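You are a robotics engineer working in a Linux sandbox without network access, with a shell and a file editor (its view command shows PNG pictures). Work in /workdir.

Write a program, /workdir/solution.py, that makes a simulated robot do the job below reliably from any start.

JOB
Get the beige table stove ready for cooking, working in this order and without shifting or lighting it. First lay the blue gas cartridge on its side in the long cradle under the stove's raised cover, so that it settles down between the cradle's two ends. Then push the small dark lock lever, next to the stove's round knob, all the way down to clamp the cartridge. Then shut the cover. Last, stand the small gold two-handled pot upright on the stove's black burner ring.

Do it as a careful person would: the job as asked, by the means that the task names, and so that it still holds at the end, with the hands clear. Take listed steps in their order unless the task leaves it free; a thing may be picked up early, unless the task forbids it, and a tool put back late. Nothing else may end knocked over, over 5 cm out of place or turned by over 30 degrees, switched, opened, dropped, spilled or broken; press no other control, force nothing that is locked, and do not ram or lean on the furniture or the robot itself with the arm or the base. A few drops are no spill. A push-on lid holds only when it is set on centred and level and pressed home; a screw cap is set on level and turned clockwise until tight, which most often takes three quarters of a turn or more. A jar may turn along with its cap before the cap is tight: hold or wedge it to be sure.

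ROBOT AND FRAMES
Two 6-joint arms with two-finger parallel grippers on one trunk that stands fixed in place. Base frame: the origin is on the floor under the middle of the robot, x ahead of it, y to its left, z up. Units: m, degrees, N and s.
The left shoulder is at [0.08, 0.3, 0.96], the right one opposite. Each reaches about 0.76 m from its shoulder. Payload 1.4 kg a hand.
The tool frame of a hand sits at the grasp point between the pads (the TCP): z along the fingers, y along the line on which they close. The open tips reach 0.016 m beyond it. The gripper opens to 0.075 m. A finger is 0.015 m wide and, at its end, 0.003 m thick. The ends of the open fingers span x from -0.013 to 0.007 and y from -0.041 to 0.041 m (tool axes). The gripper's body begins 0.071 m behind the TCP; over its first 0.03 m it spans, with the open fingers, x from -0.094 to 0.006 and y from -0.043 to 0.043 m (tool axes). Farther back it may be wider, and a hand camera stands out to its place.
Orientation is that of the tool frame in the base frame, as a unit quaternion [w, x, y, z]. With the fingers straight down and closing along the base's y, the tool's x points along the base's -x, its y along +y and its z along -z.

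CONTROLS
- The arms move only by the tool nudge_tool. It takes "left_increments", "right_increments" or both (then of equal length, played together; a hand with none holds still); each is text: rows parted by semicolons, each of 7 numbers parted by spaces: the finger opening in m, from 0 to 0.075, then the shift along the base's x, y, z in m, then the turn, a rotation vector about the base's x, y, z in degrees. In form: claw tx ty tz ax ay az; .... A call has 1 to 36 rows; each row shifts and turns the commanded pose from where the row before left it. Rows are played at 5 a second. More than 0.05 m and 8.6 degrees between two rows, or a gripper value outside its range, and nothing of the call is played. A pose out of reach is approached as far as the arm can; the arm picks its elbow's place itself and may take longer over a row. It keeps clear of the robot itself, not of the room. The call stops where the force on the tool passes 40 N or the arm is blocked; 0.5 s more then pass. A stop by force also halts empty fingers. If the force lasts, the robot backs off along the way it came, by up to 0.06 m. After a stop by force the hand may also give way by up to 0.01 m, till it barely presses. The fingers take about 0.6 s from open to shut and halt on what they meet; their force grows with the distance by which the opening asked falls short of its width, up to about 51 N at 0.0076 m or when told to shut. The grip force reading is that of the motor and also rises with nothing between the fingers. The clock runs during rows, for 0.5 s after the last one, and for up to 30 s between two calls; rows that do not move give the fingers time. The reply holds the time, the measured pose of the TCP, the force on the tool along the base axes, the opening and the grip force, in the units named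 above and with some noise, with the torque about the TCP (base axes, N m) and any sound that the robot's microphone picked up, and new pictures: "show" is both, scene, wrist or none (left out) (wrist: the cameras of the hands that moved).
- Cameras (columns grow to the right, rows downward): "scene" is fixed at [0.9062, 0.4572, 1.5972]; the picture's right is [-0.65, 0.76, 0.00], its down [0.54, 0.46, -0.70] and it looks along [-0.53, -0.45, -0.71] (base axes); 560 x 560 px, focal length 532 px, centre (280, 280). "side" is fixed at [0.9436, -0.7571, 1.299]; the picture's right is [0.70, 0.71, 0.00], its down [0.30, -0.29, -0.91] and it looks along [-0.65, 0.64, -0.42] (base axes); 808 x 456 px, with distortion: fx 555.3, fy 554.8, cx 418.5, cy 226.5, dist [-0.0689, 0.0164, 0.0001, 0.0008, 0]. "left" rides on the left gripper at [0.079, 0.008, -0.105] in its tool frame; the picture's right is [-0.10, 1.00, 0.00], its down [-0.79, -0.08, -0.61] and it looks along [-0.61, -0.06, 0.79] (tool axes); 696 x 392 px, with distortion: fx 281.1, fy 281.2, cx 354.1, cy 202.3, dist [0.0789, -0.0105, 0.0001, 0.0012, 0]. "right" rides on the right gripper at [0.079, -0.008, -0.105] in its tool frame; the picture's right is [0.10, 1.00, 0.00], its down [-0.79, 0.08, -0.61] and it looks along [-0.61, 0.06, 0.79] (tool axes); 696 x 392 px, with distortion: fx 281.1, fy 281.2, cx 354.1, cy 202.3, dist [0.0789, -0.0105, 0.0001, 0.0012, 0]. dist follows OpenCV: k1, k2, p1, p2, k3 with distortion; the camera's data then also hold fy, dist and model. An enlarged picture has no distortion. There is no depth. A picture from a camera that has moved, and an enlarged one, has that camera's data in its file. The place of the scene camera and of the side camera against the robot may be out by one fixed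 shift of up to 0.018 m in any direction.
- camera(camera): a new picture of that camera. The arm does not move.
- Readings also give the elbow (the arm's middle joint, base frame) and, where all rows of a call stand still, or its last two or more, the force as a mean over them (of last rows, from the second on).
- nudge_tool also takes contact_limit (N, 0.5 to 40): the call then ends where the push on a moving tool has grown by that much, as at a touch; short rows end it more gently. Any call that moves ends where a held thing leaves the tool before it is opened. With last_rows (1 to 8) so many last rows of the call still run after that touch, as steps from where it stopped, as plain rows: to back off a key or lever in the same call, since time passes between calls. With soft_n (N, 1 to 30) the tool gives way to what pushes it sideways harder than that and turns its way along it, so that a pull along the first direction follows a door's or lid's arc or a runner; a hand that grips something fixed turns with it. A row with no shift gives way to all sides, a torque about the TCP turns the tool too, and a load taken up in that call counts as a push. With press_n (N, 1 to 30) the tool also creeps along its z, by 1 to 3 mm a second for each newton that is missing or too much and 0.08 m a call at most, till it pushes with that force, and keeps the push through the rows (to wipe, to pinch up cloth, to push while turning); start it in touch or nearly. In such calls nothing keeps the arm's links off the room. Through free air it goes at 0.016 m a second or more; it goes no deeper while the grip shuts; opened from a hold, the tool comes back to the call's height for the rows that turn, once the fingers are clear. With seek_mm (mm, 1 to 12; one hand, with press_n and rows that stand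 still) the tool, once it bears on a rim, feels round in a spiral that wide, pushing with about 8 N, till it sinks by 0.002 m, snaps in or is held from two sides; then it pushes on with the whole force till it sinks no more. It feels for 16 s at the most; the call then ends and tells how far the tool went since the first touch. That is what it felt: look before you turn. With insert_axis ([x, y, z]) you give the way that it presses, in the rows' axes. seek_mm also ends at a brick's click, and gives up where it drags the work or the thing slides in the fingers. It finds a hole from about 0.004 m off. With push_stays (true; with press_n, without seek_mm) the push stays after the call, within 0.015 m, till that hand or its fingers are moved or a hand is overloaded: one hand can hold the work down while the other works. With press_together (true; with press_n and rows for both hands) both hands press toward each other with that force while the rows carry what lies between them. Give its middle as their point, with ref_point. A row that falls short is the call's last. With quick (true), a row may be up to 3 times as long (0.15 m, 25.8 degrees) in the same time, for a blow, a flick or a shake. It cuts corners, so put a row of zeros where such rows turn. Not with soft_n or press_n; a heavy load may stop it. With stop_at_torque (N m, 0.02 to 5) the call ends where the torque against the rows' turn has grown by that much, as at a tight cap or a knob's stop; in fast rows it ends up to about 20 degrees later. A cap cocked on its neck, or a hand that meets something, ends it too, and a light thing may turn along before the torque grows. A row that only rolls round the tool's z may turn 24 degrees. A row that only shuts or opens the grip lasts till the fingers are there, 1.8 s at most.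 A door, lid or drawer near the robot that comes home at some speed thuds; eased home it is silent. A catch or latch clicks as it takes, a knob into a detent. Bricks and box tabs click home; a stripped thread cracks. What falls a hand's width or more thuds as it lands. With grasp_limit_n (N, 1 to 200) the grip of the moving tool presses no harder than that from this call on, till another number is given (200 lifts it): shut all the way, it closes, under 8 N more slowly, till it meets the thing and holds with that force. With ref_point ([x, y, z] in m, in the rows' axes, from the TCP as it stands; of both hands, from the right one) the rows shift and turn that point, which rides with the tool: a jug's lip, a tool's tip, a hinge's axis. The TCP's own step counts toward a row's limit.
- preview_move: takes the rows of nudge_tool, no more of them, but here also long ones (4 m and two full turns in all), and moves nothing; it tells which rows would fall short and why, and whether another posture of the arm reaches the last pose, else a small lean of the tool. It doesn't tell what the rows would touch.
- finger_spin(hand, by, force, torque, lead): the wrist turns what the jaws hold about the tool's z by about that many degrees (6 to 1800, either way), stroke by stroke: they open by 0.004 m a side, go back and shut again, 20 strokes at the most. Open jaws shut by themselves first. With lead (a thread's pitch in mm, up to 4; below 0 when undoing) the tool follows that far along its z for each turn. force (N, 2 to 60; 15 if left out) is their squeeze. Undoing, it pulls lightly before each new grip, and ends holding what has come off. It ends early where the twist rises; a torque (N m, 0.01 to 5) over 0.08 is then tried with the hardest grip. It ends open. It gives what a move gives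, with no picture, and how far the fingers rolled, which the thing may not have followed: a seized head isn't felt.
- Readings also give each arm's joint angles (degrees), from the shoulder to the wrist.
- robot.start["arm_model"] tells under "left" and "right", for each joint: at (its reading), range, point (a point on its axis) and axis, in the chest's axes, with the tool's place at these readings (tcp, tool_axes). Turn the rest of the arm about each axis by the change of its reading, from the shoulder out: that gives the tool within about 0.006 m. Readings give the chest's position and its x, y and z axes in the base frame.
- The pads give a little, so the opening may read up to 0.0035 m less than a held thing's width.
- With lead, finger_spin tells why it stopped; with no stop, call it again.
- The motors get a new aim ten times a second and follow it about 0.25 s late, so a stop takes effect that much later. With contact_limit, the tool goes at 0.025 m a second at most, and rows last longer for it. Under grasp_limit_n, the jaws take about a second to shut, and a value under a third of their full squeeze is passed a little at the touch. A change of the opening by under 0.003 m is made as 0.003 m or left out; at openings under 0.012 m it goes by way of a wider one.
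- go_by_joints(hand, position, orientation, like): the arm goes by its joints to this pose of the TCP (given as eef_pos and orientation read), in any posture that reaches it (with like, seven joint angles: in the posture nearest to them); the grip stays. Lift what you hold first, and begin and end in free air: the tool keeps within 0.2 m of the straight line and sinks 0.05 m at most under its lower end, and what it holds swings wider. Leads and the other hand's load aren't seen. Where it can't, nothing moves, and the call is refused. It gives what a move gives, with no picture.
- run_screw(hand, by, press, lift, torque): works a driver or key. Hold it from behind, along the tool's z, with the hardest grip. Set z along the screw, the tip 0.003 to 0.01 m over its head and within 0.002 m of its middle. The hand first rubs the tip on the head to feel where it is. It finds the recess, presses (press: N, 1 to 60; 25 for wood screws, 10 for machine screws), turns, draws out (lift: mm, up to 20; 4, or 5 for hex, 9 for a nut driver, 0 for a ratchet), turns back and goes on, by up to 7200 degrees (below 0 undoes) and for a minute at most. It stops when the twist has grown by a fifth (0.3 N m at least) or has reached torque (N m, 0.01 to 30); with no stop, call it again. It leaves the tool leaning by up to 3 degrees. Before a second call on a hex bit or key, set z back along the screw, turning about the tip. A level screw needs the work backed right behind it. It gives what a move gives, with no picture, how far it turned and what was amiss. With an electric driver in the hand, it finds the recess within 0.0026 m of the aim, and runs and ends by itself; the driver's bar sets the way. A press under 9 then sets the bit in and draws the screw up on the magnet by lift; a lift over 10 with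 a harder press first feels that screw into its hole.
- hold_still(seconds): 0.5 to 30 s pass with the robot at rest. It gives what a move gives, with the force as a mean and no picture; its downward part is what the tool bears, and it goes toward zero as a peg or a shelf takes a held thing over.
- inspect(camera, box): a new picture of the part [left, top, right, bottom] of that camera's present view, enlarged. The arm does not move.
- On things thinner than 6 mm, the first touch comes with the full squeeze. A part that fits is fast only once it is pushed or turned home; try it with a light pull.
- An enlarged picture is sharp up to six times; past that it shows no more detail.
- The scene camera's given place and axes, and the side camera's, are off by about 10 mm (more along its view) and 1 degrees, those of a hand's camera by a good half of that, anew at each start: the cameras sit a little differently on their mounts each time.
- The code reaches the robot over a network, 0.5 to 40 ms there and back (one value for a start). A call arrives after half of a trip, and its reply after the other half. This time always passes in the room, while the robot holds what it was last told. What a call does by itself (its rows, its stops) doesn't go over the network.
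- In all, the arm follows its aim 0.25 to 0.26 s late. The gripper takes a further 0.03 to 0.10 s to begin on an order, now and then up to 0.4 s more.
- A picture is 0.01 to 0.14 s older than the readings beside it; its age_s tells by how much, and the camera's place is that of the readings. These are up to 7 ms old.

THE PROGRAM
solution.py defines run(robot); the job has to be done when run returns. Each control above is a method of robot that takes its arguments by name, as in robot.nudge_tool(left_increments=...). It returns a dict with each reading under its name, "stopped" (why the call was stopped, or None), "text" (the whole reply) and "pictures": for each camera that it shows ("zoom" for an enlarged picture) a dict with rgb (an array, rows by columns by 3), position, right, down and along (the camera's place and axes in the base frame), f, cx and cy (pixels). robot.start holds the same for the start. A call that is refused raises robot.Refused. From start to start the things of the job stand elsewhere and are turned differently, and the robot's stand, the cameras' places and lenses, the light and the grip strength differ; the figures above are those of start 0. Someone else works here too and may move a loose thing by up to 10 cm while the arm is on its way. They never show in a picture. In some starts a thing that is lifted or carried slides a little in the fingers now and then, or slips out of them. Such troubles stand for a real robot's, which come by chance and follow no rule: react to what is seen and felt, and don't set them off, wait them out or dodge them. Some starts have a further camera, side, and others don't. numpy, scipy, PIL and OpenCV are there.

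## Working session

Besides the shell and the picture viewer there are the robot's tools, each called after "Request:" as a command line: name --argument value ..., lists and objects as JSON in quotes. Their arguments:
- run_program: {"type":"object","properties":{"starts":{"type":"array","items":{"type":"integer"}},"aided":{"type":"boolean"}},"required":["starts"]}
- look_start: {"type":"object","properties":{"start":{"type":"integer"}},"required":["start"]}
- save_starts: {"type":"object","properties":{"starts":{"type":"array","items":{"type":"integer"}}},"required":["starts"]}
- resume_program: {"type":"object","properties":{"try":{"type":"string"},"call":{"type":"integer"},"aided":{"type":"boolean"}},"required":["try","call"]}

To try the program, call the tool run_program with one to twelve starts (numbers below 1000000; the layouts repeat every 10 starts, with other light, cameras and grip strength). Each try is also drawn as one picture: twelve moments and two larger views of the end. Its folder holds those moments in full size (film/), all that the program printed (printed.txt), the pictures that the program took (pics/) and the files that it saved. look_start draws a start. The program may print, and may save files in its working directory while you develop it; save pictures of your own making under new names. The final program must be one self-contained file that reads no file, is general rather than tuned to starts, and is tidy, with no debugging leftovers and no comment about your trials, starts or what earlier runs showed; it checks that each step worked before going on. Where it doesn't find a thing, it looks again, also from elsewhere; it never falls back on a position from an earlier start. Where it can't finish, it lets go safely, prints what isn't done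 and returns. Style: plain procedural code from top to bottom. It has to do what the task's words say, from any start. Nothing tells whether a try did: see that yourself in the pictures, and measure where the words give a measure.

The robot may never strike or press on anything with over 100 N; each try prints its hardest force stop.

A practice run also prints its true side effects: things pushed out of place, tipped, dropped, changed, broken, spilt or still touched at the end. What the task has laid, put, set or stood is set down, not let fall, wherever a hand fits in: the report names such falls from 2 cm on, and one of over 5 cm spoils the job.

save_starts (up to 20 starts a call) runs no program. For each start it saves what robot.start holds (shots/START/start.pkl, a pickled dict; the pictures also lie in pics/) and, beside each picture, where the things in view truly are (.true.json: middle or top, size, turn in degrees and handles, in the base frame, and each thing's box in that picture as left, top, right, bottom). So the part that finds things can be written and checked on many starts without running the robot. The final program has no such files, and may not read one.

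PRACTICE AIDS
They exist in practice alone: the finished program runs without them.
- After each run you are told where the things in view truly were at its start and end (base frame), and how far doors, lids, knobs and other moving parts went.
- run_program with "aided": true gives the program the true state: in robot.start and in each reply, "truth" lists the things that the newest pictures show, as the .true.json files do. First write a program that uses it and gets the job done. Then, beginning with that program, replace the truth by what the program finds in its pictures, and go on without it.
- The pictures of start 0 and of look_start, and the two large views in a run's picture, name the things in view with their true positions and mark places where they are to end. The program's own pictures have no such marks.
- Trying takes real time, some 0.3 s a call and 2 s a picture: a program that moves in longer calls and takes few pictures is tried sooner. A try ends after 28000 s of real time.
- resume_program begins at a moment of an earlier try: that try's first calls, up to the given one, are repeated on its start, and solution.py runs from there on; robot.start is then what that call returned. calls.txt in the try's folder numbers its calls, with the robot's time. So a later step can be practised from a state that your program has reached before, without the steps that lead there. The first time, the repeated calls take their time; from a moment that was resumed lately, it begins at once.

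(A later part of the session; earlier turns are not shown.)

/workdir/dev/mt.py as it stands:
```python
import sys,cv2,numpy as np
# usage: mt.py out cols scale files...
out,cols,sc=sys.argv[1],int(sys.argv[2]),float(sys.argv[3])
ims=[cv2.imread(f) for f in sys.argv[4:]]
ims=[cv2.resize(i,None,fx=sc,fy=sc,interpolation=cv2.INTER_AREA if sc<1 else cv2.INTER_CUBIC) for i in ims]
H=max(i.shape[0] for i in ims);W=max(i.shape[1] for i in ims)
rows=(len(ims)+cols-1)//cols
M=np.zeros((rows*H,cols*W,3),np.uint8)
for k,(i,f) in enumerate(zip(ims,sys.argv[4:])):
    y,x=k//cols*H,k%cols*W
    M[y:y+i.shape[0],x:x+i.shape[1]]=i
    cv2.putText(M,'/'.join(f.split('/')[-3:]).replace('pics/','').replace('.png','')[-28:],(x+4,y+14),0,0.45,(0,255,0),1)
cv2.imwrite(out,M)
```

```bash
cd /workdir && cat src/f_hold.py src/g_can.py
```

```text
# ---------------------------------------------------------------- taking and setting down

def backed_off(T, distance):
    """The tool's pose raised in the plane of its fingers."""
    up = UP - T[2, 1] * T[:3, 1]
    return shifted(T, distance * up / np.linalg.norm(up))


def room_to_take(w, hand, name, pose, grasp):
    """How far the open hand stays from all else when it comes down on a thing at this pose; -1 if it can't."""
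    T, points = pose @ grasp, skin(hand_shape(OPENING[name]))
    poses = [backed_off(T, z) for z in (0, 0.035, 0.07)]
    if apply(T, points)[:, 2].min() < w.stove[2, 3] + 0.003 or min(slack(hand, U) for U in poses[::2]) < 4 \
            or gap(SHAPES[name], apply(grasp, skin(wrist_shape()))) < 0.008:
        return -1.0
    things = placed(stove_shape(w), w.stove) + loose_things(w, name)
    return min(gap(things, apply(U, points)) for U in poses)


def touching(p, yaw, tilt, roll):
    """The pose in which the lowest part of the shut fingers is at p."""
    T = pointing((0, 0, 0), yaw, tilt, roll)
    tips = apply(T, skin(finger_shape(0.0), 0.003))
    return shifted(T, p - tips[tips[:, 2] < tips[:, 2].min() + 0.002].mean(0))


def take(w, hand, name, grasp):
    """Come down on a thing, watching it, and grip it. False if it has moved or isn't gripped."""
    def above(z):
        return backed_off(w.things[name] @ grasp, z)

    hand.opening = OPENING[name]
    travel(w, hand, above(0.07))
    for heights in ((0.065, 0.04), (0.02, 0.0), (0.0,)):
        if not follow(w, hand, name):
            break
        for z in heights:
            settle(w, hand, above(z))
    else:
        set_grip(w, hand, 0.0)
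        if GRIPPED[name][0] < width(w, hand) < GRIPPED[name][1]:
            hand.held, hand.grip = name, relative(tool_pose(w, hand), w.things[name])
            hand.grip[1, 3] = np.linalg.inv(grasp)[1, 3]
            return True
        set_grip(w, hand, OPENING[name])
    straight(w, hand, above(0.03), step=0.008)
    straight(w, hand, above(0.07))
    lose(w, name, w.things[name])
    return False


def holds(w, hand):
    """Whether the thing is still in the fingers. If not, its place counts as unknown."""
    if hand.held and w.now[hand.name + "_finger_force"] < 15:
        set_grip(w, hand, 0.0)
    if hand.held and not GRIPPED[hand.held][0] < width(w, hand) < GRIPPED[hand.held][1]:
        lose(w, hand.held, held_pose(w, hand))
        hand.held = None
    return hand.held is not None


def held_pose(w, hand):
    return tool_pose(w, hand) @ hand.grip


def holding_at(hand, T):
    """The tool's pose that brings the held thing to T."""
    return T @ np.linalg.inv(hand.grip)


def check_grip(w, hand):
    """Look how the held thing sits in the fingers; False if it is gone."""
    view = look(w, hand)
    if not holds(w, hand):
        return False
    T, pose, model = tool_pose(w, hand), held_pose(w, hand), wire(SHAPES[hand.held], 0.003)
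    for scale in (1, 3):
        fit = align(view, model, pose, spread(scale * np.array([0.004, 0.001, 0.004]), (2, 4 * scale, 1.5), T[:3, :3]),
                    T[:3, 3])
        if fit.score > 0.42 and fit.seen > 20:
            hand.grip = relative(T, fit.pose)
            break
    return True


def let_go(w, hand, opening):
    """Open the fingers and draw them up off the thing."""
    T = tool_pose(w, hand)
    w.things[hand.held], hand.held = level(T @ hand.grip), None
    set_grip(w, hand, opening)
    straight(w, hand, backed_off(T, 0.035), step=0.008)
    straight(w, hand, backed_off(T, 0.075))


def set_down(w, hand, rest):
    """Lower the held thing from just above a place on to it, and let go."""
    for z, within in ((0.012, 0.003), (-0.001, 0.0025)):
        if not check_grip(w, hand):
            return
        settle(w, hand, holding_at(hand, shifted(rest, z * UP)), within)
    if holds(w, hand):
        let_go(w, hand, OPENING[hand.held])


# ---------------------------------------------------------------- the cartridge

def can_grasp(side, along, tilt, roll=0.0):
    """The tool's pose in the cartridge's frame; side is 1 with the camera toward the nozzle, -1 the other way."""
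    return frame(turn([roll, 0, 0])) @ pointing((along, 0, 0.002), 90 + 90 * side, tilt)


def seat_pose(w, above=0.0):
    return w.stove @ yawed(180, SEAT + above * UP)


def plan_can_grasp(w, hand, can, for_cradle):
    """The plainest way with room enough to take a cartridge that lies at this pose, or None."""
    if for_cradle:
        ways = [way for way in product((1,), (-0.006, 0.006, 0.018, -0.018), (20, 24, 15))
                if all(slack(hand, seat_pose(w, z) @ can_grasp(*way)) > 4 for z in (0, 0.08))]
    else:
        ways = product((1, -1), (-0.006, 0.015, -0.025, 0.035, -0.045, -0.06), (10, 0, 24, 38))
    ways = sorted((way + (roll,) for way in ways for roll in (0, 10, -10, 20, -20, 27, -27)),
                  key=lambda way: abs(way[1] + 0.006) / 0.012 + abs(way[3]) / 8)
    best, most = None, 0.012 if for_cradle else 0.005
    for way in ways:
        room = room_to_take(w, hand, "can", can, can_grasp(*way))
        if room > most:
            best, most = way, room
        if room > 0.015:
            break
    return best


def plan_rest(w, hand, way):
    """A pose on the table beside the stove in which the cartridge, taken that way, can be taken anew for the cradle."""
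    grasps, options = (can_grasp(*way[:3]), can_grasp(1, -0.006, 20)), []
    for spot, yaw in product(grid((-0.025, -0.38, CAN_RADIUS), (0.015, 0.025), (0.03, 0.05)), range(60, 301, 10)):
        rest = w.stove @ yawed(yaw, spot)
        spare = min(slack(hand, rest @ grasp) for grasp in grasps)
        far = np.linalg.norm(rest[:3, 3] - w.things["can"][:3, 3])
        options.append((min(spare, 22) - abs(yaw - 180) / 15 - 50 * far, rest))
    for _, rest in sorted(options, key=lambda option: -option[0]):
        if all(room_to_take(w, hand, "can", rest, grasp) > 0.019 for grasp in grasps):
            return rest
    raise Failed("there is no place to turn the cartridge")


def lift_can(w, hand):
    """Lift the gripped cartridge a little, and draw it out from under the raised cover."""
    T = backed_off(tool_pose(w, hand), 0.02)
    near = apply(relative(w.stove, T @ hand.grip), skin(CAN, 0.03))
    near = near[(np.abs(near[:, 0]) < 0.16) & (near[:, 1] < HINGE[1])]
    out = shifted(T, -max(near[:, 1].max(initial=-1) + 0.27, 0) * w.stove[:3, 1])
    straight(w, hand, T, out, shifted(out, 0.025 * UP))
    held = held_pose(w, hand)
    side = np.cross(held[:3, 0], tool_pose(w, hand)[:3, 1])
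    side *= np.sign(side[2]) / np.linalg.norm(side)
    hand.grip = relative(tool_pose(w, hand), frame(np.c_[held[:3, 0], np.cross(side, held[:3, 0]), side], held[:3, 3]))
    return holds(w, hand) and check_grip(w, hand)


def lay_in_cradle(w, hand):
    """Line the held cartridge up with the cradle low over the table, carry it over the cover and lay it in."""
    beside = shifted(seat_pose(w, 0.025), -0.215 * w.stove[:3, 1] - 0.02 * w.stove[:3, 0])
    for T in (beside, seat_pose(w, 0.08)):
        travel(w, hand, holding_at(hand, T), 0.03)
        if not holds(w, hand):
            return
    for above in (0.07, 0.035, 0.002):
        if not check_grip(w, hand):
            return
        T = holding_at(hand, seat_pose(w, above))
        T[2, 3] = max(T[2, 3], w.stove[2, 3] + LOWEST_IN_CRADLE)
        if above < 0.01:
            settle(w, hand, shifted(T, 0.012 * UP), 0.0015)
        settle(w, hand, T, 0.0015)
    if holds(w, hand):
        let_go(w, hand, 2 * CAN_RADIUS + 0.0025)


def can_in_cradle(w, hand):
    """Look whether the cartridge lies down in the cradle."""
    T, hand.opening = seat_pose(w), OPEN
    travel(w, hand, w.stove @ pointing(SEAT + (-0.07, 0, 0.13), 0, 20))
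    fit = fit_can(look(w, hand), T, spread((0.008, 0.005, 0.004), (0.1, 3, 2), T[:3, :3]), None,
                  placed(stove_shape(w), w.stove))
    ends = apply(relative(w.stove, fit.pose), [(0.09, 0, 0), (-0.09, 0, 0)])
    if fit.score > 0.45 and fit.band > 0 and ends[:, 2].max() < SEAT[2] + 0.008:
        w.things["can"] = level(fit.pose)
        return True
    lose(w, "can", fit.pose)
    return False


def roll_out(w, hand):
    """Roll a cartridge that lies too far under the cover away from the stove, with the fingertips on top of it."""
    can, points, solids = w.things["can"], skin(hand_shape(0.0)), placed(stove_shape(w), w.stove)
    away = can[:3, 1] * np.sign(can[:3, 1] @ -w.stove[:3, 1])
    for inset, along, (yaw, tilt) in product((0.014, 0.005, -0.004), (-0.01, 0.02, -0.04, 0.05, -0.07),
                                             ((90, 10), (120, 30))):
        top = apply(can, (along, 0, np.sqrt(CAN_RADIUS ** 2 - inset ** 2) - 0.004)) - inset * away
        T = touching(top, heading(away) + yaw, tilt, 50)
        path = [shifted(T, out * away + up * UP) for out, up in ((0.06, 0.06), (0.015, 0.016), (0, 0), (0.075, 0))]
        if all(slack(hand, U) > 4 and gap(solids, apply(U, points)) > 0.006 for U in path):
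            break
    else:
        raise Failed("the cartridge lies where it can't be taken")
    travel(w, hand, path[0])
    if follow(w, hand, "can"):
        moved = w.things["can"][:3, 3] - can[:3, 3]
        set_grip(w, hand, 0.0)
        for T in path[1:3]:
            settle(w, hand, shifted(T, moved), 0.003, 2)
        straight(w, hand, shifted(path[3], moved), shifted(path[3], 0.04 * UP), step=0.008)
    lose(w, "can", can)


def load_cartridge(w):
    hand = w.hands["right"]
    for _ in range(14):
        if w.things["can"] is None:
            locate(w, hand, "can")
        way, rest = plan_can_grasp(w, hand, w.things["can"], True), None
        if way is None:
            way = plan_can_grasp(w, hand, w.things["can"], False)
            if way is None:
                roll_out(w, hand)
                continue
            rest = plan_rest(w, hand, way)
        if not (take(w, hand, "can", can_grasp(*way)) and lift_can(w, hand)):
            continue
        if rest is not None:
            travel(w, hand, holding_at(hand, shifted(rest, 0.035 * UP)), 0.03)
            set_down(w, hand, rest)
            continue
        lay_in_cradle(w, hand)
        if can_in_cradle(w, hand):
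            return
    raise Failed("the cartridge didn't get into the cradle")
```

```bash
cd /workdir && cat src/h_stove.py src/i_pot.py src/z_run.py; cat dev/wrap.py dev/lg.sh dev/sum.py build.sh
```

```text
# ---------------------------------------------------------------- the lever and the cover

def press_down(w, hand, bottom, force):
    """Press straight down till the tool stands still against that force, or has passed the bottom; then ease off."""
    start, lead = tool_pose(w, hand)[2, 3], 0.0
    while True:
        before = tool_pose(w, hand)[2, 3]
        step = max(0.006, 0.7 * (before - bottom))
        ran = play(w, hand, rows_along([np.eye(4), frame(p=-step * UP)], 0.004))
        now = tool_pose(w, hand)[2, 3]
        lead += step - (before - now)
        stands = before - now < 0.0012 and w.now[hand.name + "_wrist_force"][2] > force
        if not ran or stands or now < bottom - 0.008 or lead > 0.012 + 0.002 * force:
            break
    play(w, hand, rows_along([np.eye(4), frame(p=(start - now + max(lead, 0) * ran) * UP)], 0.01))


def lever_depth(w, view):
    """How far down the lever shows in a view, or None."""
    depths = np.arange(-0.004, LEVER_TRAVEL + 0.007, 0.001)
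    screens = placed(BODY + cover_shape(w.cover), w.stove)
    fits = [refine(view, wire(lever_shape(depth), 0.002), w.stove, spread((0.001, 0.001, 0.0005), 0.05),
                   screens=screens, reaches=(3, 3)) for depth in depths]
    best = int(np.argmax([fit.score for fit in fits]))
    return float(depths[best]) if view["anchored"] and fits[best].score > 0.4 else None


def lock_lever(w):
    hand = w.hands["right"]
    T = w.stove @ touching(LEVER, 90, 0, -22)
    for force in (9, 15, 22):
        travel(w, hand, shifted(T, 0.06 * UP))
        set_grip(w, hand, 0.0)
        for z in (0.035, 0.012):
            look(w, hand)
            settle(w, hand, shifted(T, z * UP))
        press_down(w, hand, T[2, 3] - LEVER_TRAVEL, force)
        hand.opening = OPEN
        travel(w, hand, w.stove @ pointing(LEVER + (-0.06, -0.01, 0.07), 60, 15, -15))
        depth = lever_depth(w, look(w, hand))
        if depth is not None:
            w.lever = depth
            if depth > LEVER_TRAVEL - 0.003:
                w.lever = LEVER_TRAVEL
                return
    raise Failed("the lever didn't go down")


def cover_angle(w, view):
    """The angle at which the cover shows in a view, or None."""
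    screens = placed(BODY, w.stove)
    angles = np.arange(-3, COVER_OPEN + 6, 1.5)
    scores = [match(view, outline(view, wire(cover_shape(angle)), w.stove, screens)) for angle in angles]
    best = int(np.argmax(scores))
    return float(angles[best]) if view["anchored"] and scores[best] > 0.35 else None


def astride(w, angle, out=0.0):
    """The tool's pose with the cover's edge between the fingers, beside the handle, and on the inner one's pad."""
    edge = apply(frame(turn([angle, 0, 0]), HINGE), (-0.075, 0.097 + out, 0.016))
    return w.stove @ pointing(edge, 0, 30, np.clip(0.6 * (angle - 90), -20, 20)) @ frame(p=(0, -ASTRIDE / 2, -0.002))


def shut_cover(w):
    """Lead the cover along its arc between the fingers: the outer one pushes it over, the inner one eases it home."""
    hand = w.hands["right"]
    for _ in range(3):
        start = max(w.cover - 7, 12)
        travel(w, hand, astride(w, start, 0.045))
        set_grip(w, hand, ASTRIDE)
        for out in (0.025, 0.0):
            look(w, hand)
            settle(w, hand, astride(w, start, out))
        for begin, end in ((start, 65), (65, 35), (35, 12), (12, 0)):
            angles = np.linspace(min(begin, start), min(end, start), 6)[1:]
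            straight(w, hand, *[astride(w, angle) for angle in angles], step=0.008)
        straight(w, hand, shifted(astride(w, 0), 0.02 * w.stove[:3, 1] + 0.004 * UP), step=0.006)
        straight(w, hand, shifted(tool_pose(w, hand), 0.05 * UP))
        w.cover, hand.opening = 0.0, OPEN
        travel(w, hand, w.stove @ pointing(SEAT + (-0.1, 0.0, 0.16), 0, 20))
        angle = cover_angle(w, look(w, hand))
        if angle is not None:
            if angle < 4:
                return
            w.cover = angle
    raise Failed("the cover didn't shut")


# ---------------------------------------------------------------- the pot

def pot_grasp(angle, side, tilt):
    """The tool's pose in the pot's frame, pinching the rim at that angle from a handle."""
    return yawed(angle, (0, 0, 0)) @ pointing((POT_RADIUS, 0, POT_HEIGHT - 0.012), 90 * side, tilt)


def ring_pose(w, hand, grasp, pot):
    """The pot's pose on the ring that suits this grasp best, and how well."""
    options = []
    for swing in range(-90, 91, 15):
        T = yawed(heading(pot[:3, 0]) + swing, apply(w.stove, RING))
        spare = min(slack(hand, shifted(T, z * UP) @ grasp) for z in (0, 0.05))
        options.append((min(spare, 18) - abs(swing) / 30 if spare > 4 else -np.inf, T))
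    return max(options, key=lambda option: option[0])


def plan_pot(w, hand):
    """The best grasp on the pot's rim between its handles, and the pose on the ring that goes with it."""
    pot, options = w.things["pot"], []
    for angle, side, tilt in product((90, 70, 110, 270, 250, 290), (1, -1), (20, 10, 28)):
        grasp = pot_grasp(angle, side, tilt)
        if room_to_take(w, hand, "pot", pot, grasp) > 0.012:
            merit, ring = ring_pose(w, hand, grasp, pot)
            merit += min(slack(hand, pot @ grasp), 25) / 3 - abs(angle % 180 - 90) / 20 - abs(tilt - 20) / 10
            options.append((merit, grasp, ring))
    merit, grasp, ring = max(options, key=lambda option: option[0], default=(-np.inf, None, None))
    if merit == -np.inf:
        raise Failed("the pot stands where it can't be taken")
    return grasp, ring


def pot_on_ring(w, hand):
    """Look whether the pot stands level on the middle of the ring."""
    ring = apply(w.stove, RING)
    travel(w, hand, viewpoint(w, hand, ring))
    view = look(w, hand)
    fit = align(view, wire(pot_shape(handles=False), 0.003), frame(p=ring), spread((0.008, 0.008, 0.004), (3, 3, 0.1)))
    off = fit.pose[:3, 3] - ring
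    return fit.score > 0.4 and golden(view, fit.pose) and np.linalg.norm(off) < 0.015 and fit.pose[2, 2] > 0.995


def place_pot(w):
    hand = w.hands["left"]
    for _ in range(8):
        if w.things["pot"] is None:
            locate(w, hand, "pot")
        grasp, ring = plan_pot(w, hand)
        if not take(w, hand, "pot", grasp):
            continue
        straight(w, hand, shifted(tool_pose(w, hand), 0.035 * UP))
        if not (holds(w, hand) and check_grip(w, hand)):
            continue
        travel(w, hand, holding_at(hand, shifted(ring, 0.035 * UP)), 0.03)
        set_down(w, hand, ring)
        if pot_on_ring(w, hand):
            return
        lose(w, "pot", ring)
    raise Failed("the pot didn't get on to the ring")


# ---------------------------------------------------------------- the job

def new_world(robot):
    return SimpleNamespace(robot=robot, now=robot.start, stove=None, cover=COVER_OPEN, lever=0.0,
                           things={"can": None, "pot": None}, last={},
                           hands={name: new_hand(robot.start, name) for name in HANDS},
                           cameras=[name for name in ("scene", "side") if name in robot.start["pictures"]])


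def get_ready(w):
    """Lift the hands clear, find the stove, and calibrate the hands' cameras over the table."""
    for hand in w.hands.values():
        straight(w, hand, shifted(tool_pose(w, hand), 0.1 * UP), step=0.025)
    find_stove(w)
    for hand in w.hands.values():
        for swing in (15, 30, 0):
            out = turn([0, 0, swing * np.sign(hand.points[0][1])]) @ [1, 0, 0]
            travel(w, hand, pointing(hand.points[0] * [1, 1, 0] + 0.24 * out + (w.stove[2, 3] + 0.2) * UP, heading(out)))
            if calibrate(w, hand):
                break
        park(w, hand)


def run(robot):
    w = new_world(robot)
    get_ready(w)
    load_cartridge(w)
    lock_lever(w)
    shut_cover(w)
    park(w, w.hands["right"])
    place_pot(w)
    park(w, w.hands["left"])

# ---- development wrapper (not part of the final program)
import pickle as _pk, time as _tm, traceback as _tb, sys as _sys
_log = open("log.txt", "w")
_n = [0]
_W = [None]
def _say(*a):
    _log.write(" ".join(str(x) for x in a) + "\n"); _log.flush()
def _mm(v): return np.round(np.asarray(v) * 1000, 1).tolist()
def _ps(T):
    w = _W[0]
    if T is None: return "None"
    U = relative(w.stove, T) if w is not None and w.stove is not None else T
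    return "%s h%.1f p%.1f" % (_mm(U[:3, 3]), heading(U[:3, 0]), np.degrees(np.arcsin(U[2, 0])))
def _wrap(name, after):
    f = globals()[name]
    def g(*a, **k):
        r = f(*a, **k); after(r, *a, **k); return r
    globals()[name] = g
def _after_world(r, *a): _W[0] = r
_wrap("new_world", _after_world)
def _after_play(r, w, hand, rows, **o):
    if np.abs(rows).max() == 0 and o.get("show"): return
    n = w.now
    _say("  t%.1f %s %s(%s) n%d d%s -> %s F%s w%.4f g%.0f%s%s" % (n["time"], hand.name[0], _sys._getframe(3).f_code.co_name, _sys._getframe(2).f_code.co_name, len(rows), _mm(np.sum(rows, 0)[:3]), _ps(tool_pose(w, hand)), n[hand.name + "_wrist_force"], width(w, hand), n[hand.name + "_finger_force"],
        " STOP " + str(n["stopped"]) if n["stopped"] else "", "".join(" | " + l for l in n["text"].split("\n") if "reach" in l or "sound" in l or "hear" in l)))
_wrap("play", _after_play)
def _after_align(r, view, model, T, cov, pivot=None, screens=(), tries=4):
    who = _sys._getframe(2).f_code.co_name
    if who == "fit_can": who = _sys._getframe(4).f_code.co_name
    if who.startswith("search"): return
    _note(who, view, [(model, r.pose, screens)])
    _say("    #%d %s score %.2f seen %.0f odd %.1f twist %s %s -> %s" % (_n[0], who, r.score, r.seen, r.odd, _mm(r.twist[:3]), np.round(r.twist[3:], 1).tolist(), _ps(r.pose) if who not in ("look", "room_view", "calibrate") else ""))
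_wrap("align", _after_align)
def _after_fit_can(r, *a, **k):
    if not _sys._getframe(2).f_code.co_name.startswith("search"): _say("      band", r.band)
_wrap("fit_can", _after_fit_can)
def _note(who, view, items):
    _n[0] += 1
    im = np.clip(np.exp(view["log"]) - 25, 0, 255).astype(np.uint8)[..., ::-1].copy()
    im[view["valid"] == 0] //= 2
    for model, T, screens in items:
        for u in outline(view, model, T, screens)["uv"]:
            cv2.circle(im, tuple(np.rint(u * 8).astype(int).tolist()), 6, (0, 255, 0), -1, cv2.LINE_AA, 3)
    cv2.imwrite("d%03d_%s.jpg" % (_n[0], who), im)
def _after_search(shape):
    def after(r, view, middle, reach, screens):
        _note("search", view, [(wire(shape), r.pose, screens)] if r else [])
        _pk.dump(({k: (v.astype(np.float16) if k == "log" else v) for k, v in view.items() if k != "kept"}, middle, reach, _W[0].stove), open("s%03d.pkl" % _n[0], "wb"))
        _say("    #%d search" % _n[0], r and "score %.2f merit %.2f sure %d seen %.0f %s" % (r.score, r.merit, r.sure, r.seen, _ps(r.pose)))
    return after
_wrap("search_can", _after_search(CAN)); _wrap("search_pot", _after_search(POT))
for _name in ("plan_can_grasp", "plan_pot", "take", "can_in_cradle", "calibrate", "follow", "lever_depth", "cover_angle", "pot_on_ring", "holds_"):
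    if _name in globals():
        _wrap(_name, lambda r, *a, _name=_name, **k: _say(" =", _name, np.round(r, 3) if isinstance(r, (tuple, float)) and np.ndim(r[0] if isinstance(r, tuple) else r) == 0 else (r if isinstance(r, (bool, np.bool_)) or r is None else "")))
_wrap("find_stove", lambda r, w: _say(" = stove", np.round(w.stove[:3, 3], 4), round(heading(w.stove[:3, 0]), 1)))
_wrap("lever_depth", lambda r, w, view: _note("lever", view, [(wire(lever_shape(r or 0), 0.002), w.stove, placed(BODY, w.stove))]))
_wrap("cover_angle", lambda r, w, view: _note("cover", view, [(wire(cover_shape(r or 0)), w.stove, placed(BODY, w.stove))]))
_run = run
def run(robot):
    t = _tm.process_time()
    try:
        _run(robot)
    except Exception:
        _say(_tb.format_exc()); print(_tb.format_exc()[-600:])
    _say("cpu %.0f" % (_tm.process_time() - t))
#!/bin/bash
# lg.sh run [from-pattern] [n] : the log without settle lines
sed -n "/${2:-.}/,\$p" /workdir/runs/$1/log.txt | grep -v "settle(straight).*g[0-9]*$" | sed -e 's/twist //; s/score /s/; s/seen /n/; s/\.0\b//g; s/, /,/g; s/  */ /g' | cut -c1-${4:-150} | head -${3:-60}
import sys,glob,re
# summary of runs: events only
for d in sorted(glob.glob('/workdir/runs/%s_start*'%sys.argv[1]),key=lambda d:int(d.split('start')[-1])):
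    L=open(d+'/log.txt').read().split('\n'); ev=[]
    for l in L:
        t=re.match(r'\s+t([\d.]+) ',l)
        if 'STOP' in l: ev.append('STOP@%s %s'%(t.group(1),l.split('STOP')[1][-45:]))
        if 'heard' in l: ev.append('%s@%s'%(l.split('heard:')[1].strip()[:20],t.group(1)))
        if 'out of reach' in l: ev.append('reach@'+t.group(1))
        if re.match(r' = (follow|take|calibrate|can_in_cradle|pot_on_ring) False',l): ev.append(l[3:].replace(' False','!'))
        if l.startswith(' = take True'): ev.append('take')
        if l.startswith(' = lever_depth') or l.startswith(' = cover_angle'): ev.append(l[3:].replace('_depth','').replace('_angle',''))
        if 'roll_out(travel' in l: ev.append('rollout')
        if 'Failed' in l and 'raise' not in l or 'Error' in l: ev.append(l[:80])
    sc=lambda k:[float(x) for x in re.findall(r'#\d+ %s score ([\d.]+)'%k,'\n'.join(L))]
    print(d.split('/')[-1],'|',', '.join(ev),'| min',' '.join('%s %.2f'%(k[:5],min(sc(k))) for k in ('calibrate','look','follow','check_grip','can_in_cradle','pot_on_ring') if sc(k)))
#!/bin/bash
cd /workdir; cat src/[a-z]_*.py > final.py
if [ "$1" = final ]; then cp final.py solution.py; else cat final.py $@ dev/wrap.py > solution.py; fi
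python3 -m pyflakes final.py 2>/dev/null; python3 -c "import solution" && rm -f log.txt
```

```bash
cd /workdir && python3 dev/sum.py 010; dev/lg.sh 010_start0 can_in_cradle 70 170
```

```text
010_start0 | take, take, STOP@155.6 ); the commanded pose is now the measured one, lever 0.029, thud@181.9, cover 0.0, take, reach@246.6 | min calib 0.63 look 0.00 follo 0.54 check 0.50 can_i 0.70 pot_o 0.56
010_start3 | take, take, lever 0.028, thud@181.8, cover 0.0, follow!, take!, take | min calib 0.70 look 0.46 follo 0.24 check 0.50 can_i 0.69 pot_o 0.56
010_start4 | take, follow!, take!, take, lever 0.028, thud@218.4, cover 0.0, take | min calib 0.61 look 0.00 follo 0.50 check 0.50 can_i 0.77 pot_o 0.53
010_start6 | take, take, lever 0.028, thud@175.1, cover 0.0, take | min calib 0.65 look 0.00 follo 0.55 check 0.46 can_i 0.79 pot_o 0.58
 t135.6 r can_in_cradle(travel) n5 d[-78.1,-0.9,29] -> [-55,-120.9,173.1] h180 p-18.9 F[10.9,4,2.8] w0.0750 g0
 #35 look s0.61 n756 odd 0.8 [0.3,2.4,-0.1] [-0.1,0.1,-0.1] -> 
 #36 can_in_cradle s0.70 n236 odd 1.3 [-2.5,-1.1,4.8] [0,-0.7,-0] -> [11.5,-118.3,53.8] h180 p-0.7
 band 1
 = can_in_cradle True
 t143 r lock_lever(travel) n20 d[-98.9,36.7,-42.8] -> [-155.1,-81,131.5] h-90.4 p-0.6 F[3.7,4.1,0.3] w0.0750 g0
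 t144.5 r lock_lever(set_grip) n3 d[0,0,0] -> [-154.7,-80.6,131.7] h-90.3 p-0.9 F[2.3,1.5,-0.4] w0.0000 g40
 #37 look s0.55 n614 odd 0.7 [-0.8,0.3,0.6] [0.3,0.6,0.2] -> 
 #38 look s0.56 n528 odd 1 [0.9,-1.4,-0.5] [0,0.1,-0.2] -> 
 t152.7 r lock_lever(press_down) n7 d[0,0,-27.3] -> [-153,-86.3,59.4] h-90.2 p0.2 F[-1.5,0.3,4.7] w0.0000 g39
 t153.8 r lock_lever(press_down) n3 d[0,0,-11.8] -> [-153,-86.2,48.3] h-90.2 p0.2 F[-2.2,0.2,6.1] w0.0000 g40
 t154.8 r lock_lever(press_down) n2 d[0,0,-6] -> [-153.1,-86.1,47.3] h-90.1 p0.4 F[-3,0.2,8.1] w0.0000 g40
 t155.6 r lock_lever(press_down) n2 d[0,0,-6] -> [-150.9,-85.6,48] h-90.3 p0.5 F[-0.6,1.1,0.2] w0.0000 g0 STOP stopped in row 2 (right hand): the force on the tool passed
 t156.9 r lock_lever(press_down) n4 d[0,0,33.5] -> [-154.8,-89.3,70.6] h-90.2 p1.5 F[-0.2,-1,-3] w0.0000 g0
 t158.6 r lock_lever(travel) n5 d[-55.8,-7,56.2] -> [-205,-91.2,133.5] h-116 p-15.7 F[3.9,3.3,0.8] w0.0750 g0
 #39 look s0.60 n932 odd 0.8 [-0.1,2,-0.2] [0.1,-0.3,0.2] -> 
 = lever_depth 0.029
 t165.8 r shut_cover(travel) n17 d[131.5,-148.6,72.2] -> [-81.6,-244.9,202.7] h174.2 p-29 F[-5.4,0.4,-2.4] w0.0750 g0
 t167.1 r shut_cover(set_grip) n3 d[0,0,0] -> [-81.6,-244.7,202.8] h173.9 p-29 F[-3.4,-0.3,-0.4] w0.0264 g0
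 #41 look s0.66 n802 odd 0.7 [2.9,-1.5,-1.2] [-0.2,-0.6,-0] -> 
 #42 look s0.68 n723 odd 1.2 [-0.8,1.6,-0.5] [-0,-0,0.3] -> 
 t176.2 r shut_cover(straight) n11 d[-1.1,74.2,13.2] -> [-78.7,-157.3,171.2] h-171.2 p-28.6 F[-7,-5.7,-2.7] w0.0264 g0
 t178.7 r shut_cover(straight) n10 d[2.4,45.1,-21.7] -> [-77.5,-114.4,151.3] h-169 p-27.4 F[-3.7,-2.8,-0.4] w0.0264 g0
 t180.4 r shut_cover(straight) n6 d[1.5,23.5,-34.4] -> [-75,-87.7,118.1] h-168.9 p-27.8 F[-3.8,-3.8,-0.5] w0.0264 g0
 t181.9 r shut_cover(straight) n5 d[-0.9,2.1,-21.1] -> [-73,-84.7,105.2] h-168.8 p-29.4 F[-0.1,0.7,3.5] w0.0264 g1 | heard: thud
 t183.3 r shut_cover(straight) n4 d[-3.2,19.1,-4.2] -> [-73.8,-81.3,103.5] h-167.8 p-28.2 F[-5.2,-8.3,1.1] w0.0264 g1
 t184.6 r shut_cover(straight) n4 d[-0.2,-0.2,50] -> [-76.2,-70.1,135.4] h-168.4 p-27.1 F[-0.1,-0.5,-2.9] w0.0264 g0
 t186.1 r shut_cover(travel) n4 d[-10,-47.6,74.1] -> [-84.5,-112.7,209.4] h179.2 p-20 F[6.4,3.5,3] w0.0750 g0
 #43 look s0.55 n630 odd 1.7 [-1.5,-4.5,3.3] [-0.1,0.5,-0.5] -> 
 = cover_angle 0
 t191.7 r park(travel) n10 d[-186.4,-226.2,53.7] -> [-272.4,-335.3,266.4] h170 p-20 F[-0.2,-0.8,-1.7] w0.0750 g0
 t192.5 l park(travel) n1 d[-1,2.3,-0.4] -> [-265.8,338.2,260.9] h-170.1 p-20.1 F[0.3,-2.1,2] w0.0750 g0
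 #45 room_view s0.70 n1163 odd 0.6 [5,0.6,-1.9] [0,0.4,0.2] -> 
 #46 search s0.63 merit 0.82 sure 1 n525 [-59.6,361.4,-4.2] h167 p-1
 t196.7 l inspect_place(travel) n2 d[29,-1.2,9.2] -> [-241.6,338.4,265.6] h-171.9 p-21.4 F[-3,0.4,-4.7] w0.0750 g0
 #47 look s0.60 n775 odd 1.5 [-8.8,2.4,6.4] [2.2,1.7,-1.5] -> 
 #48 search s0.61 merit 0.82 sure 1 n514 [-50.9,363.6,-6.7] h167.2 p0.7
 = plan_pot 
 t211.3 l take(travel) n9 d[190.7,94.2,-126.5] -> [-42.5,424.7,138] h167.1 p-28.3 F[-5.6,-2.1,-0.8] w0.0450 g0
 #49 look s0.62 n355 odd 0.5 [-0.4,-0.4,0.3] [0.5,-0.1,0.2] -> 
 #50 follow s0.57 n283 odd 0.7 [0.4,-0.4,-1.5] [0.5,0.3,-0.2] -> [-56.4,362.5,-1.5] h167 p0.4
 = follow True
 #51 look s0.55 n273 odd 0.3 [0.2,-0.5,0.4] [0.1,0,0] -> 
 #52 follow s0.54 n309 odd 0.9 [-2.1,1,0.8] [0.5,0.4,-0.1] -> [-58.4,363.5,-0.7] h166.9 p0.5
 = follow True
 #53 look s0.55 n198 odd 0.4 [-0.5,-0.6,0.1] [0,-0.1,-0.1] -> 
 #54 follow s0.55 n269 odd 1.2 [1.7,-1.5,0.5] [-0.2,0,-2.1] -> [-56.8,362,-0.3] h164.8 p-0.1
 = follow True
 t225.5 l take(set_grip) n3 d[0,0,0] -> [-38.8,427.7,61.4] h164.5 p-27.9 F[-0.8,0.1,0.2] w0.0053 g52
 = take True
 t226.7 l place_pot(straight) n3 d[0.1,0,35] -> [-46.4,426.6,76.5] h164.9 p-25.1 F[-1.1,-0.5,-5.8] w0.0050 g51
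 #55 look s0.53 n234 odd 0.4 [0.2,-0.9,0.5] [-0,-0.1,-0] -> 
 #56 check_grip s0.53 n263 odd 2 [5.5,-2.2,-1.1] [-1.4,-0.8,1.3] -> [-60.3,356.3,16.2] h165.9 p1.8
 t234.8 l place_pot(travel) n17 d[24.3,-311,137.7] -> [-26.2,119.4,219.1] h-167.6 p-27.1 F[-12.6,7,-9.3] w0.0050 g51
 #57 look s0.61 n82 odd 0.9 [-4.7,-2.6,1.2] [-1,-0,0.1] -> 
 #58 check_grip s0.50 n265 odd 0.5 [0.7,-0,-1.1] [-0.4,0.3,-0.2] -> [4.2,60,150.4] h-164.1 p-0.7
 #59 look s0.60 n121 odd 0.7 [0.2,0.5,-1.1] [-0.4,-0.2,-0.2] -> 
 #60 check_grip s0.50 n266 odd 0.3 [0.3,-0.1,-0.3] [-0.2,0,-0] -> [-0.4,47.7,126.2] h-162.6 p0.5
 t244.2 l let_go(set_grip) n3 d[0,0,0] -> [-23.8,110.4,181.8] h-164.4 p-28.3 F[1,-1.5,-1.2] w0.0450 g0
 t245.7 l let_go(straight) n5 d[-3.7,1.5,34.4] -> [-24.3,110.3,229.2] h-163.5 p-29.3 F[-6.8,3.8,-4.4] w0.0450 g0
 t246.6 l let_go(straight) n2 d[-2.9,0.5,27] -> [-27,112.8,250.6] h-164.6 p-27.3 F[-9.1,4.7,-4.6] w0.0450 g0 | left hand out of reach,approached as far as the arm can: ro
 t248.6 l pot_on_ring(travel) n6 d[-42.9,-26.2,18.4] -> [-68.3,87,262.1] h151.8 p-21.4 F[9.1,-4,4.8] w0.0450 g0
 #61 look s0.56 n499 odd 0.8 [-1.1,3,-0] [-0.3,0.2,0.2] -> 
 #62 pot_on_ring s0.56 n322 odd 0.6 [-1.4,-2,-1] [-0.6,1.4,-0] -> [-1.4,46,114] h-0.4 p-1.4
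 = pot_on_ring True
 t254.4 l park(travel) n11 d[-203.9,252.5,-2.4] -> [-269.4,337.2,267.6] h-170.6 p-20.4 F[1.8,-1.5,4.1] w0.0450 g0
cpu 84
```

```bash
cd /workdir && ls runs/010_start0 | grep -v '^[ds][0-9]'; cat runs/010_start0/printed.txt | head -30; grep -n "STOP" runs/010_start0/log.txt | cut -c1-500; grep -n "15[2-7]\.[0-9]" runs/010_start0/calls.txt | cut -c1-250; for s in 3 4 6; do grep "press_down\|shut_cover(straight" runs/010_start$s/log.txt | sed -e 's/, /,/g' | cut -c1-170; done
```

```text
calls.txt
film
film.png
log.txt
pics
printed.txt
solution.py
132:  t155.6 r lock_lever(press_down) n2 d[0.0, 0.0, -6.0] -> [-150.9, -85.6, 48.0] h-90.3 p0.5 F[-0.6, 1.1, 0.2] w0.0000 g0 STOP stopped in row 2 (right hand): the force on the tool passed its limit at 40 N (the readings are from after the stop); the commanded pose is now the measured one
92:92 152.7 s nudge_tool
93:93 153.8 s nudge_tool
94:94 154.8 s nudge_tool
95:95 155.6 s nudge_tool
96:96 156.9 s nudge_tool
  t151.0 r lock_lever(press_down) n8 d[0.0,0.0,-28.2] -> [-153.7,-85.8,58.9] h-89.9 p-0.1 F[-0.9,0.3,5.8] w0.0000 g43
  t152.1 r lock_lever(press_down) n3 d[0.0,0.0,-11.5] -> [-153.9,-85.8,49.6] h-89.9 p-0.1 F[-1.7,-0.3,7.1] w0.0000 g43
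  t153.1 r lock_lever(press_down) n2 d[0.0,0.0,-6.0] -> [-153.7,-85.8,45.7] h-89.8 p-0.0 F[-2.7,-0.7,7.4] w0.0000 g43
  t154.0 r lock_lever(press_down) n2 d[0.0,0.0,-6.0] -> [-153.8,-85.8,45.2] h-89.8 p0.1 F[-3.7,-0.4,11.3] w0.0000 g44
  t155.7 r lock_lever(press_down) n6 d[0.0,0.0,51.8] -> [-157.5,-89.6,71.6] h-89.8 p1.1 F[-1.9,-2.1,-2.9] w0.0000 g43
  t176.2 r shut_cover(straight) n11 d[0.7,75.4,14.5] -> [-77.1,-159.8,171.2] h-171.6 p-28.6 F[-4.1,-4.3,-1.5] w0.0262 g0
  t178.7 r shut_cover(straight) n10 d[1.7,48.7,-21.6] -> [-76.4,-111.7,149.9] h-169.0 p-27.4 F[-3.7,-5.3,-0.4] w0.0262 g0
  t180.2 r shut_cover(straight) n5 d[0.8,21.0,-33.1] -> [-75.0,-88.2,120.0] h-169.0 p-28.4 F[-1.9,-2.1,1.1] w0.0262 g0
  t181.8 r shut_cover(straight) n5 d[-0.9,2.7,-23.0] -> [-74.9,-85.9,107.1] h-168.7 p-28.9 F[-3.3,-3.7,5.0] w0.0262 g1 | heard: thud
  t183.1 r shut_cover(straight) n4 d[-0.8,20.6,-6.2] -> [-75.5,-82.9,105.0] h-166.9 p-27.5 F[-4.1,-7.2,4.6] w0.0266 g2
  t184.4 r shut_cover(straight) n4 d[-0.1,-0.1,50.0] -> [-76.6,-68.7,134.1] h-168.5 p-27.3 F[0.0,-0.1,-1.4] w0.0262 g0
  t185.4 r lock_lever(press_down) n7 d[0.0,0.0,-27.8] -> [-153.7,-85.5,60.5] h-90.1 p0.1 F[-0.8,-0.1,5.1] w0.0000 g41
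  t186.8 r lock_lever(press_down) n4 d[0.0,0.0,-12.7] -> [-153.2,-86.0,47.8] h-90.2 p0.1 F[-1.2,-0.6,6.4] w0.0000 g41
  t187.7 r lock_lever(press_down) n2 d[0.0,0.0,-6.0] -> [-153.0,-85.9,43.8] h-90.2 p0.1 F[-0.2,-1.0,3.6] w0.0000 g41
  t188.6 r lock_lever(press_down) n2 d[0.0,0.0,-6.0] -> [-152.9,-85.8,43.4] h-90.3 p0.3 F[-2.4,0.3,8.5] w0.0000 g41
  t189.5 r lock_lever(press_down) n2 d[0.0,0.0,-6.0] -> [-153.4,-85.6,42.8] h-90.1 p0.7 F[-3.3,-0.1,11.8] w0.0000 g41
  t191.3 r lock_lever(press_down) n6 d[0.0,0.0,58.4] -> [-155.8,-88.6,69.5] h-89.9 p1.5 F[-0.4,0.7,-3.6] w0.0000 g41
  t211.3 r shut_cover(straight) n11 d[-0.1,72.7,15.7] -> [-77.1,-158.2,172.3] h-171.4 p-28.7 F[-2.4,-3.0,0.0] w0.0260 g0
  t213.8 r shut_cover(straight) n10 d[1.4,46.3,-22.1] -> [-77.0,-111.7,150.2] h-168.9 p-27.9 F[-3.5,-4.6,-1.9] w0.0259 g0
  t215.3 r shut_cover(straight) n5 d[1.0,20.7,-33.3] -> [-76.0,-94.4,122.8] h-168.3 p-27.8 F[-6.1,-6.0,1.1] w0.0267 g4
  t217.1 r shut_cover(straight) n6 d[0.0,8.8,-25.8] -> [-76.2,-87.6,108.2] h-167.4 p-28.5 F[-2.0,-1.1,5.6] w0.0281 g12
  t218.4 r shut_cover(straight) n4 d[0.3,22.0,-7.3] -> [-77.8,-82.9,107.1] h-167.3 p-26.4 F[-6.1,-9.0,5.4] w0.0268 g4 | heard: thud
  t219.7 r shut_cover(straight) n4 d[0.0,0.0,50.0] -> [-72.7,-62.0,133.8] h-170.5 p-27.9 F[-4.1,-6.8,-1.8] w0.0259 g0
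  t144.7 r lock_lever(press_down) n8 d[0.0,0.0,-28.2] -> [-153.5,-84.8,58.7] h-89.9 p0.2 F[0.4,1.2,4.6] w0.0000 g36
  t145.8 r lock_lever(press_down) n3 d[0.0,0.0,-11.3] -> [-153.4,-84.9,48.0] h-90.0 p0.4 F[-0.7,0.0,5.3] w0.0000 g36
  t146.8 r lock_lever(press_down) n2 d[0.0,0.0,-6.0] -> [-153.1,-85.1,43.9] h-90.1 p0.5 F[-2.1,1.3,8.4] w0.0000 g37
  t147.7 r lock_lever(press_down) n2 d[0.0,0.0,-6.0] -> [-153.1,-85.1,43.7] h-90.0 p0.4 F[-2.5,0.3,11.3] w0.0000 g36
  t149.4 r lock_lever(press_down) n6 d[0.0,0.0,51.5] -> [-155.8,-89.2,74.0] h-90.0 p1.5 F[-1.2,1.5,-1.7] w0.0000 g36
  t169.2 r shut_cover(straight) n10 d[-0.6,69.2,14.4] -> [-78.0,-157.7,171.1] h-172.0 p-28.7 F[-2.3,-2.4,-1.2] w0.0265 g0
  t171.7 r shut_cover(straight) n10 d[2.2,44.3,-20.3] -> [-77.7,-113.2,149.6] h-168.9 p-27.3 F[-3.6,-4.6,-1.0] w0.0265 g0
  t173.4 r shut_cover(straight) n6 d[1.6,21.7,-32.5] -> [-73.5,-86.9,120.4] h-169.1 p-28.8 F[0.9,-0.2,0.9] w0.0265 g0
  t175.1 r shut_cover(straight) n6 d[-2.6,1.1,-23.1] -> [-74.1,-85.9,106.1] h-168.8 p-28.7 F[-2.7,-2.1,4.9] w0.0265 g0 | heard: thud
  t176.4 r shut_cover(straight) n4 d[-2.0,19.9,-4.7] -> [-75.2,-83.3,104.1] h-166.8 p-27.6 F[-1.7,-5.4,5.0] w0.0267 g2
  t177.8 r shut_cover(straight) n4 d[0.3,0.3,49.9] -> [-78.3,-71.0,131.6] h-167.9 p-26.4 F[1.6,1.1,-3.6] w0.0265 g0
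```

```bash
cd /workdir && ls runs; grep -n "left the tool\|STOP" runs/*/log.txt | cut -c1-330; grep -n -B6 -A6 "left the tool" runs/006_start1/log.txt | sed -e 's/twist //; s/score /s/; s/seen /n/; s/\.0\b//g; s/, /,/g; s/  */ /g' | cut -c1-170
```

```text
002_start0
003_start5
003_start7
004_start0
004_start12
005_start1
006_start1
007_start0
008_start0
009_start0
009_start3
009_start4
010_start0
010_start3
010_start4
010_start6
runs/006_start1/log.txt:41:  t58.3 r lay_in_cradle(travel) n20 d[3.8, 190.8, 65.3] -> [33.1, -304.5, 181.1] h168.0 p-18.7 F[-0.5, 0.2, -0.6] w0.0000 g40 STOP stopped in row 5 (right hand): the held thing left the tool; the commanded pose is now the measured one
runs/010_start0/log.txt:132:  t155.6 r lock_lever(press_down) n2 d[0.0, 0.0, -6.0] -> [-150.9, -85.6, 48.0] h-90.3 p0.5 F[-0.6, 1.1, 0.2] w0.0000 g0 STOP stopped in row 2 (right hand): the force on the tool passed its limit at 40 N (the readings are from after the stop); the commanded pose is now the measured one
35- = follow True
36- t50.6 r take_can(set_grip) n3 d[0,0,0] -> [27.5,-301.6,40] h161 p-18.8 F[0.6,-0.9,1.6] w0.0653 g58
37- = take_can True
38- t52.5 r carry(straight) n7 d[0.5,-6.2,51.1] -> [16.7,-307.8,71.9] h168.1 p-16.9 F[0.5,0.6,-5.9] w0.0653 g58
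39- #13 look s0.61 n102 odd 0.8 [0.6,-1.2,1.1] [-0.2,-0,-0.2] -> 
40- #14 check_grip s0.66 n123 odd 0.7 [-0.3,-0.1,-0.2] [-0.5,-2.6,0.3] -> [9.9,-305.5,63.7] h168.4 p0.5
41: t58.3 r lay_in_cradle(travel) n20 d[3.8,190.8,65.3] -> [33.1,-304.5,181.1] h168 p-18.7 F[-0.5,0.2,-0.6] w0.0000 g40 STOP stopped in row 5 (right hand): the held thing
42- #15 look s0.68 n226 odd 0.2 [-0.2,0.1,0.2] [-0,-0,-0.1] -> 
43- #16 can_in_cradle s0.38 n40 odd 2.3 [15.9,-2.8,2.9] [0,-1.4,-0.5] -> [29.9,-120.1,51.9] h179.5 p-1.4
44- = can_in_cradle False
45- t61.8 r load_cartridge(set_grip) n3 d[0,0,0] -> [33.3,-305,181] h168.1 p-18.7 F[-0.4,-0.6,-0.4] w0.0746 g0
46- #17 room_view s0.70 n1415 odd 0.5 [-4.5,-0.7,2.7] [0.1,-0.3,0] -> 
47- #18 search s0.35 colour 0.18 n236 [180.4,-327.4,31.3] h85.7 p-0
```

```bash
cd /workdir && grep -n -B5 -A12 "follow False" runs/010_start4/log.txt | sed -e 's/twist //; s/score /s/; s/seen /n/; s/\.0\b//g; s/, /,/g; s/  */ /g' | cut -c1-170; grep -n -B1 "look score 0.[0-3]" runs/010_start*/log.txt | sed -e 's/twist //; s/score /s/; s/seen /n/; s/\.0\b//g; s/, /,/g; s/  */ /g' | cut -c1-170
```

```text
80- t103.2 r settle(straight) n1 d[-1.4,0.2,-1.6] -> [-10.2,-349.3,54.1] h-98.3 p-24 F[2.4,-0.4,1.9] w0.0750 g0
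81- t104.2 r settle(straight) n2 d[-0,-0.2,-18.9] -> [-9.5,-349.6,36.6] h-98.3 p-24.1 F[0.2,-0.6,2.5] w0.0750 g0
82- #25 look s0.55 n15 odd 0.5 [0.1,0.1,-0.7] [-0.2,0,0] -> 
83- #26 follow s0.65 n122 odd 0.4 [-0.1,-1.6,-0.3] [0.3,-0,-0.3] -> [-11.2,-357,32.9] h-98.7 p-0.3
84- band -1
85: = follow False
86- t107.2 r take(straight) n4 d[-0.6,-0,28.6] -> [-15.3,-349.2,49.7] h-99 p-23.6 F[-1.4,0,-2.2] w0.0750 g0
87- t108.5 r take(straight) n4 d[5.3,-0.3,55.3] -> [-7.9,-349.8,106.2] h-98.6 p-24 F[2.3,0.3,-1.2] w0.0750 g0
88- = take False
89- t111.6 r inspect_place(travel) n12 d[-184.1,-9.2,164.1] -> [-188,-359.5,277.4] h-178.7 p-22.5 F[4,-1.1,2.9] w0.0750 g0
90- #27 look s0.60 n894 odd 0.5 [3.3,0.3,-2.1] [0.6,-0.3,0.1] -> 
91- #28 search s0.68 merit 1.15 sure 1 n223 [-17.9,-357.7,40.4] h-99.2 p-0.3
92- = plan_can_grasp [1.0e+00 6.0e-03 2.4e+01 0.0e+00]
93- t120.3 r take(travel) n12 d[178.5,-3.3,-175] -> [-20.6,-362.9,109] h-99.4 p-23.3 F[-7,0.7,-1.5] w0.0750 g0
94- #29 look s0.57 n76 odd 0.5 [-0,-2.7,1.8] [-0.4,0.1,-0.1] -> 
95- #30 follow s0.67 n132 odd 1 [-3.3,2,0.8] [0.4,-0.1,0.5] -> [-14.6,-355.6,33.8] h-98.7 p-0.4
96- band 1
97- = follow True
runs/010_start0/log.txt-53- t69 r load_cartridge(travel) n13 d[-42.9,-60.5,13] -> [-36.1,-396.9,74.2] h81.2 p-11.5 F[1.2,-0.1,-4.5] w0.0654 g51
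runs/010_start0/log.txt:54: #17 look s0.00 n0 odd 0 [0,0,0] [0,0,0] -> 
--
runs/010_start0/log.txt-57- t72 r settle(straight) n1 d[3.4,1.4,-0.5] -> [-38.8,-400.4,45.7] h79.9 p-9.9 F[-2.7,1.7,-3.6] w0.0654 g51
runs/010_start0/log.txt:58: #19 look s0.00 n0 odd 0 [0,0,0] [0,0,0] -> 
--
runs/010_start0/log.txt-91- t102.3 r lift_can(straight) n5 d[-0.2,0.1,45] -> [-50.6,-400,53.4] h-101.3 p-20.2 F[-0.3,0.7,-4.7] w0.0648 g50
runs/010_start0/log.txt:92: #27 look s0.11 n1 odd 0 [0,0,0] [0,0,0] -> 
--
runs/010_start4/log.txt-48- t69.8 r lift_can(straight) n9 d[-6.4,-78.1,43] -> [55.7,-381.8,55.9] h138.6 p0.7 F[-8.6,2.4,-3.8] w0.0650 g53
runs/010_start4/log.txt:49: #15 look s0.00 n0 odd 0 [0,0,0] [0,0,0] -> 
--
runs/010_start4/log.txt-51- t73.7 r load_cartridge(travel) n9 d[-72.7,-8.7,14.9] -> [-17,-391.2,68.3] h80.2 p-0.8 F[-2.7,0.5,-4.4] w0.0650 g53
runs/010_start4/log.txt:52: #17 look s0.00 n0 odd 0 [0,0,0] [0,0,0] -> 
--
runs/010_start4/log.txt-56- t77.2 r settle(straight) n1 d[2.6,1.5,1.9] -> [-18.2,-391.5,43.9] h80.3 p2.5 F[-6.7,1.5,-2.7] w0.0650 g52
runs/010_start4/log.txt:57: #19 look s0.00 n0 odd 0 [0,0,0] [0,0,0] -> 
--
runs/010_start4/log.txt-118- t136.4 r lift_can(straight) n5 d[0,-10.8,45] -> [-27.8,-370.1,53.5] h-100.1 p-23.6 F[-1.3,0.6,-6.2] w0.0649 g53
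runs/010_start4/log.txt:119: #35 look s0.15 n1 odd 0 [0,0,0] [0,0,0] -> 
--
runs/010_start6/log.txt-155- t206.6 l take(travel) n8 d[89.6,95.4,-132.2] -> [-100.4,455.9,138.4] h-99.4 p-28.4 F[-1.4,-1.6,1.7] w0.0451 g0
runs/010_start6/log.txt:156: #49 look s0.00 n0 odd 0 [0,0,0] [0,0,0] -> 
--
runs/010_start6/log.txt-160- t210 l settle(straight) n2 d[0.6,-0.7,-25.3] -> [-101.5,463.3,97.8] h-99.4 p-28.1 F[1,0.1,1.7] w0.0451 g0
runs/010_start6/log.txt:161: #51 look s0.00 n0 odd 0 [0,0,0] [0,0,0] -> 
--
runs/010_start6/log.txt-165- t213.6 l settle(straight) n2 d[0.8,-1.4,-20.1] -> [-99.7,462.3,58.1] h-99.8 p-27.9 F[-0.5,0.6,2.1] w0.0451 g0
runs/010_start6/log.txt:166: #53 look s0.00 n0 odd 0 [0,0,0] [0,0,0] -> 
--
runs/010_start6/log.txt-172- t218.7 l place_pot(straight) n3 d[-0.2,-0.1,35.1] -> [-114.3,453.2,74.3] h-99.9 p-25.7 F[-2.6,-0.1,-5.3] w0.0051 g53
runs/010_start6/log.txt:173: #55 look s0.00 n0 odd 0 [0,0,0] [0,0,0] -> 
```

```bash
cd /workdir && rm -f v.png && python3 dev/mt.py v.png 2 0.8 runs/010_start4/d026_*.jpg runs/010_start4/d024_*.jpg runs/010_start4/d036_*.jpg runs/010_start4/d030_*.jpg
```

```text
(no output)
```

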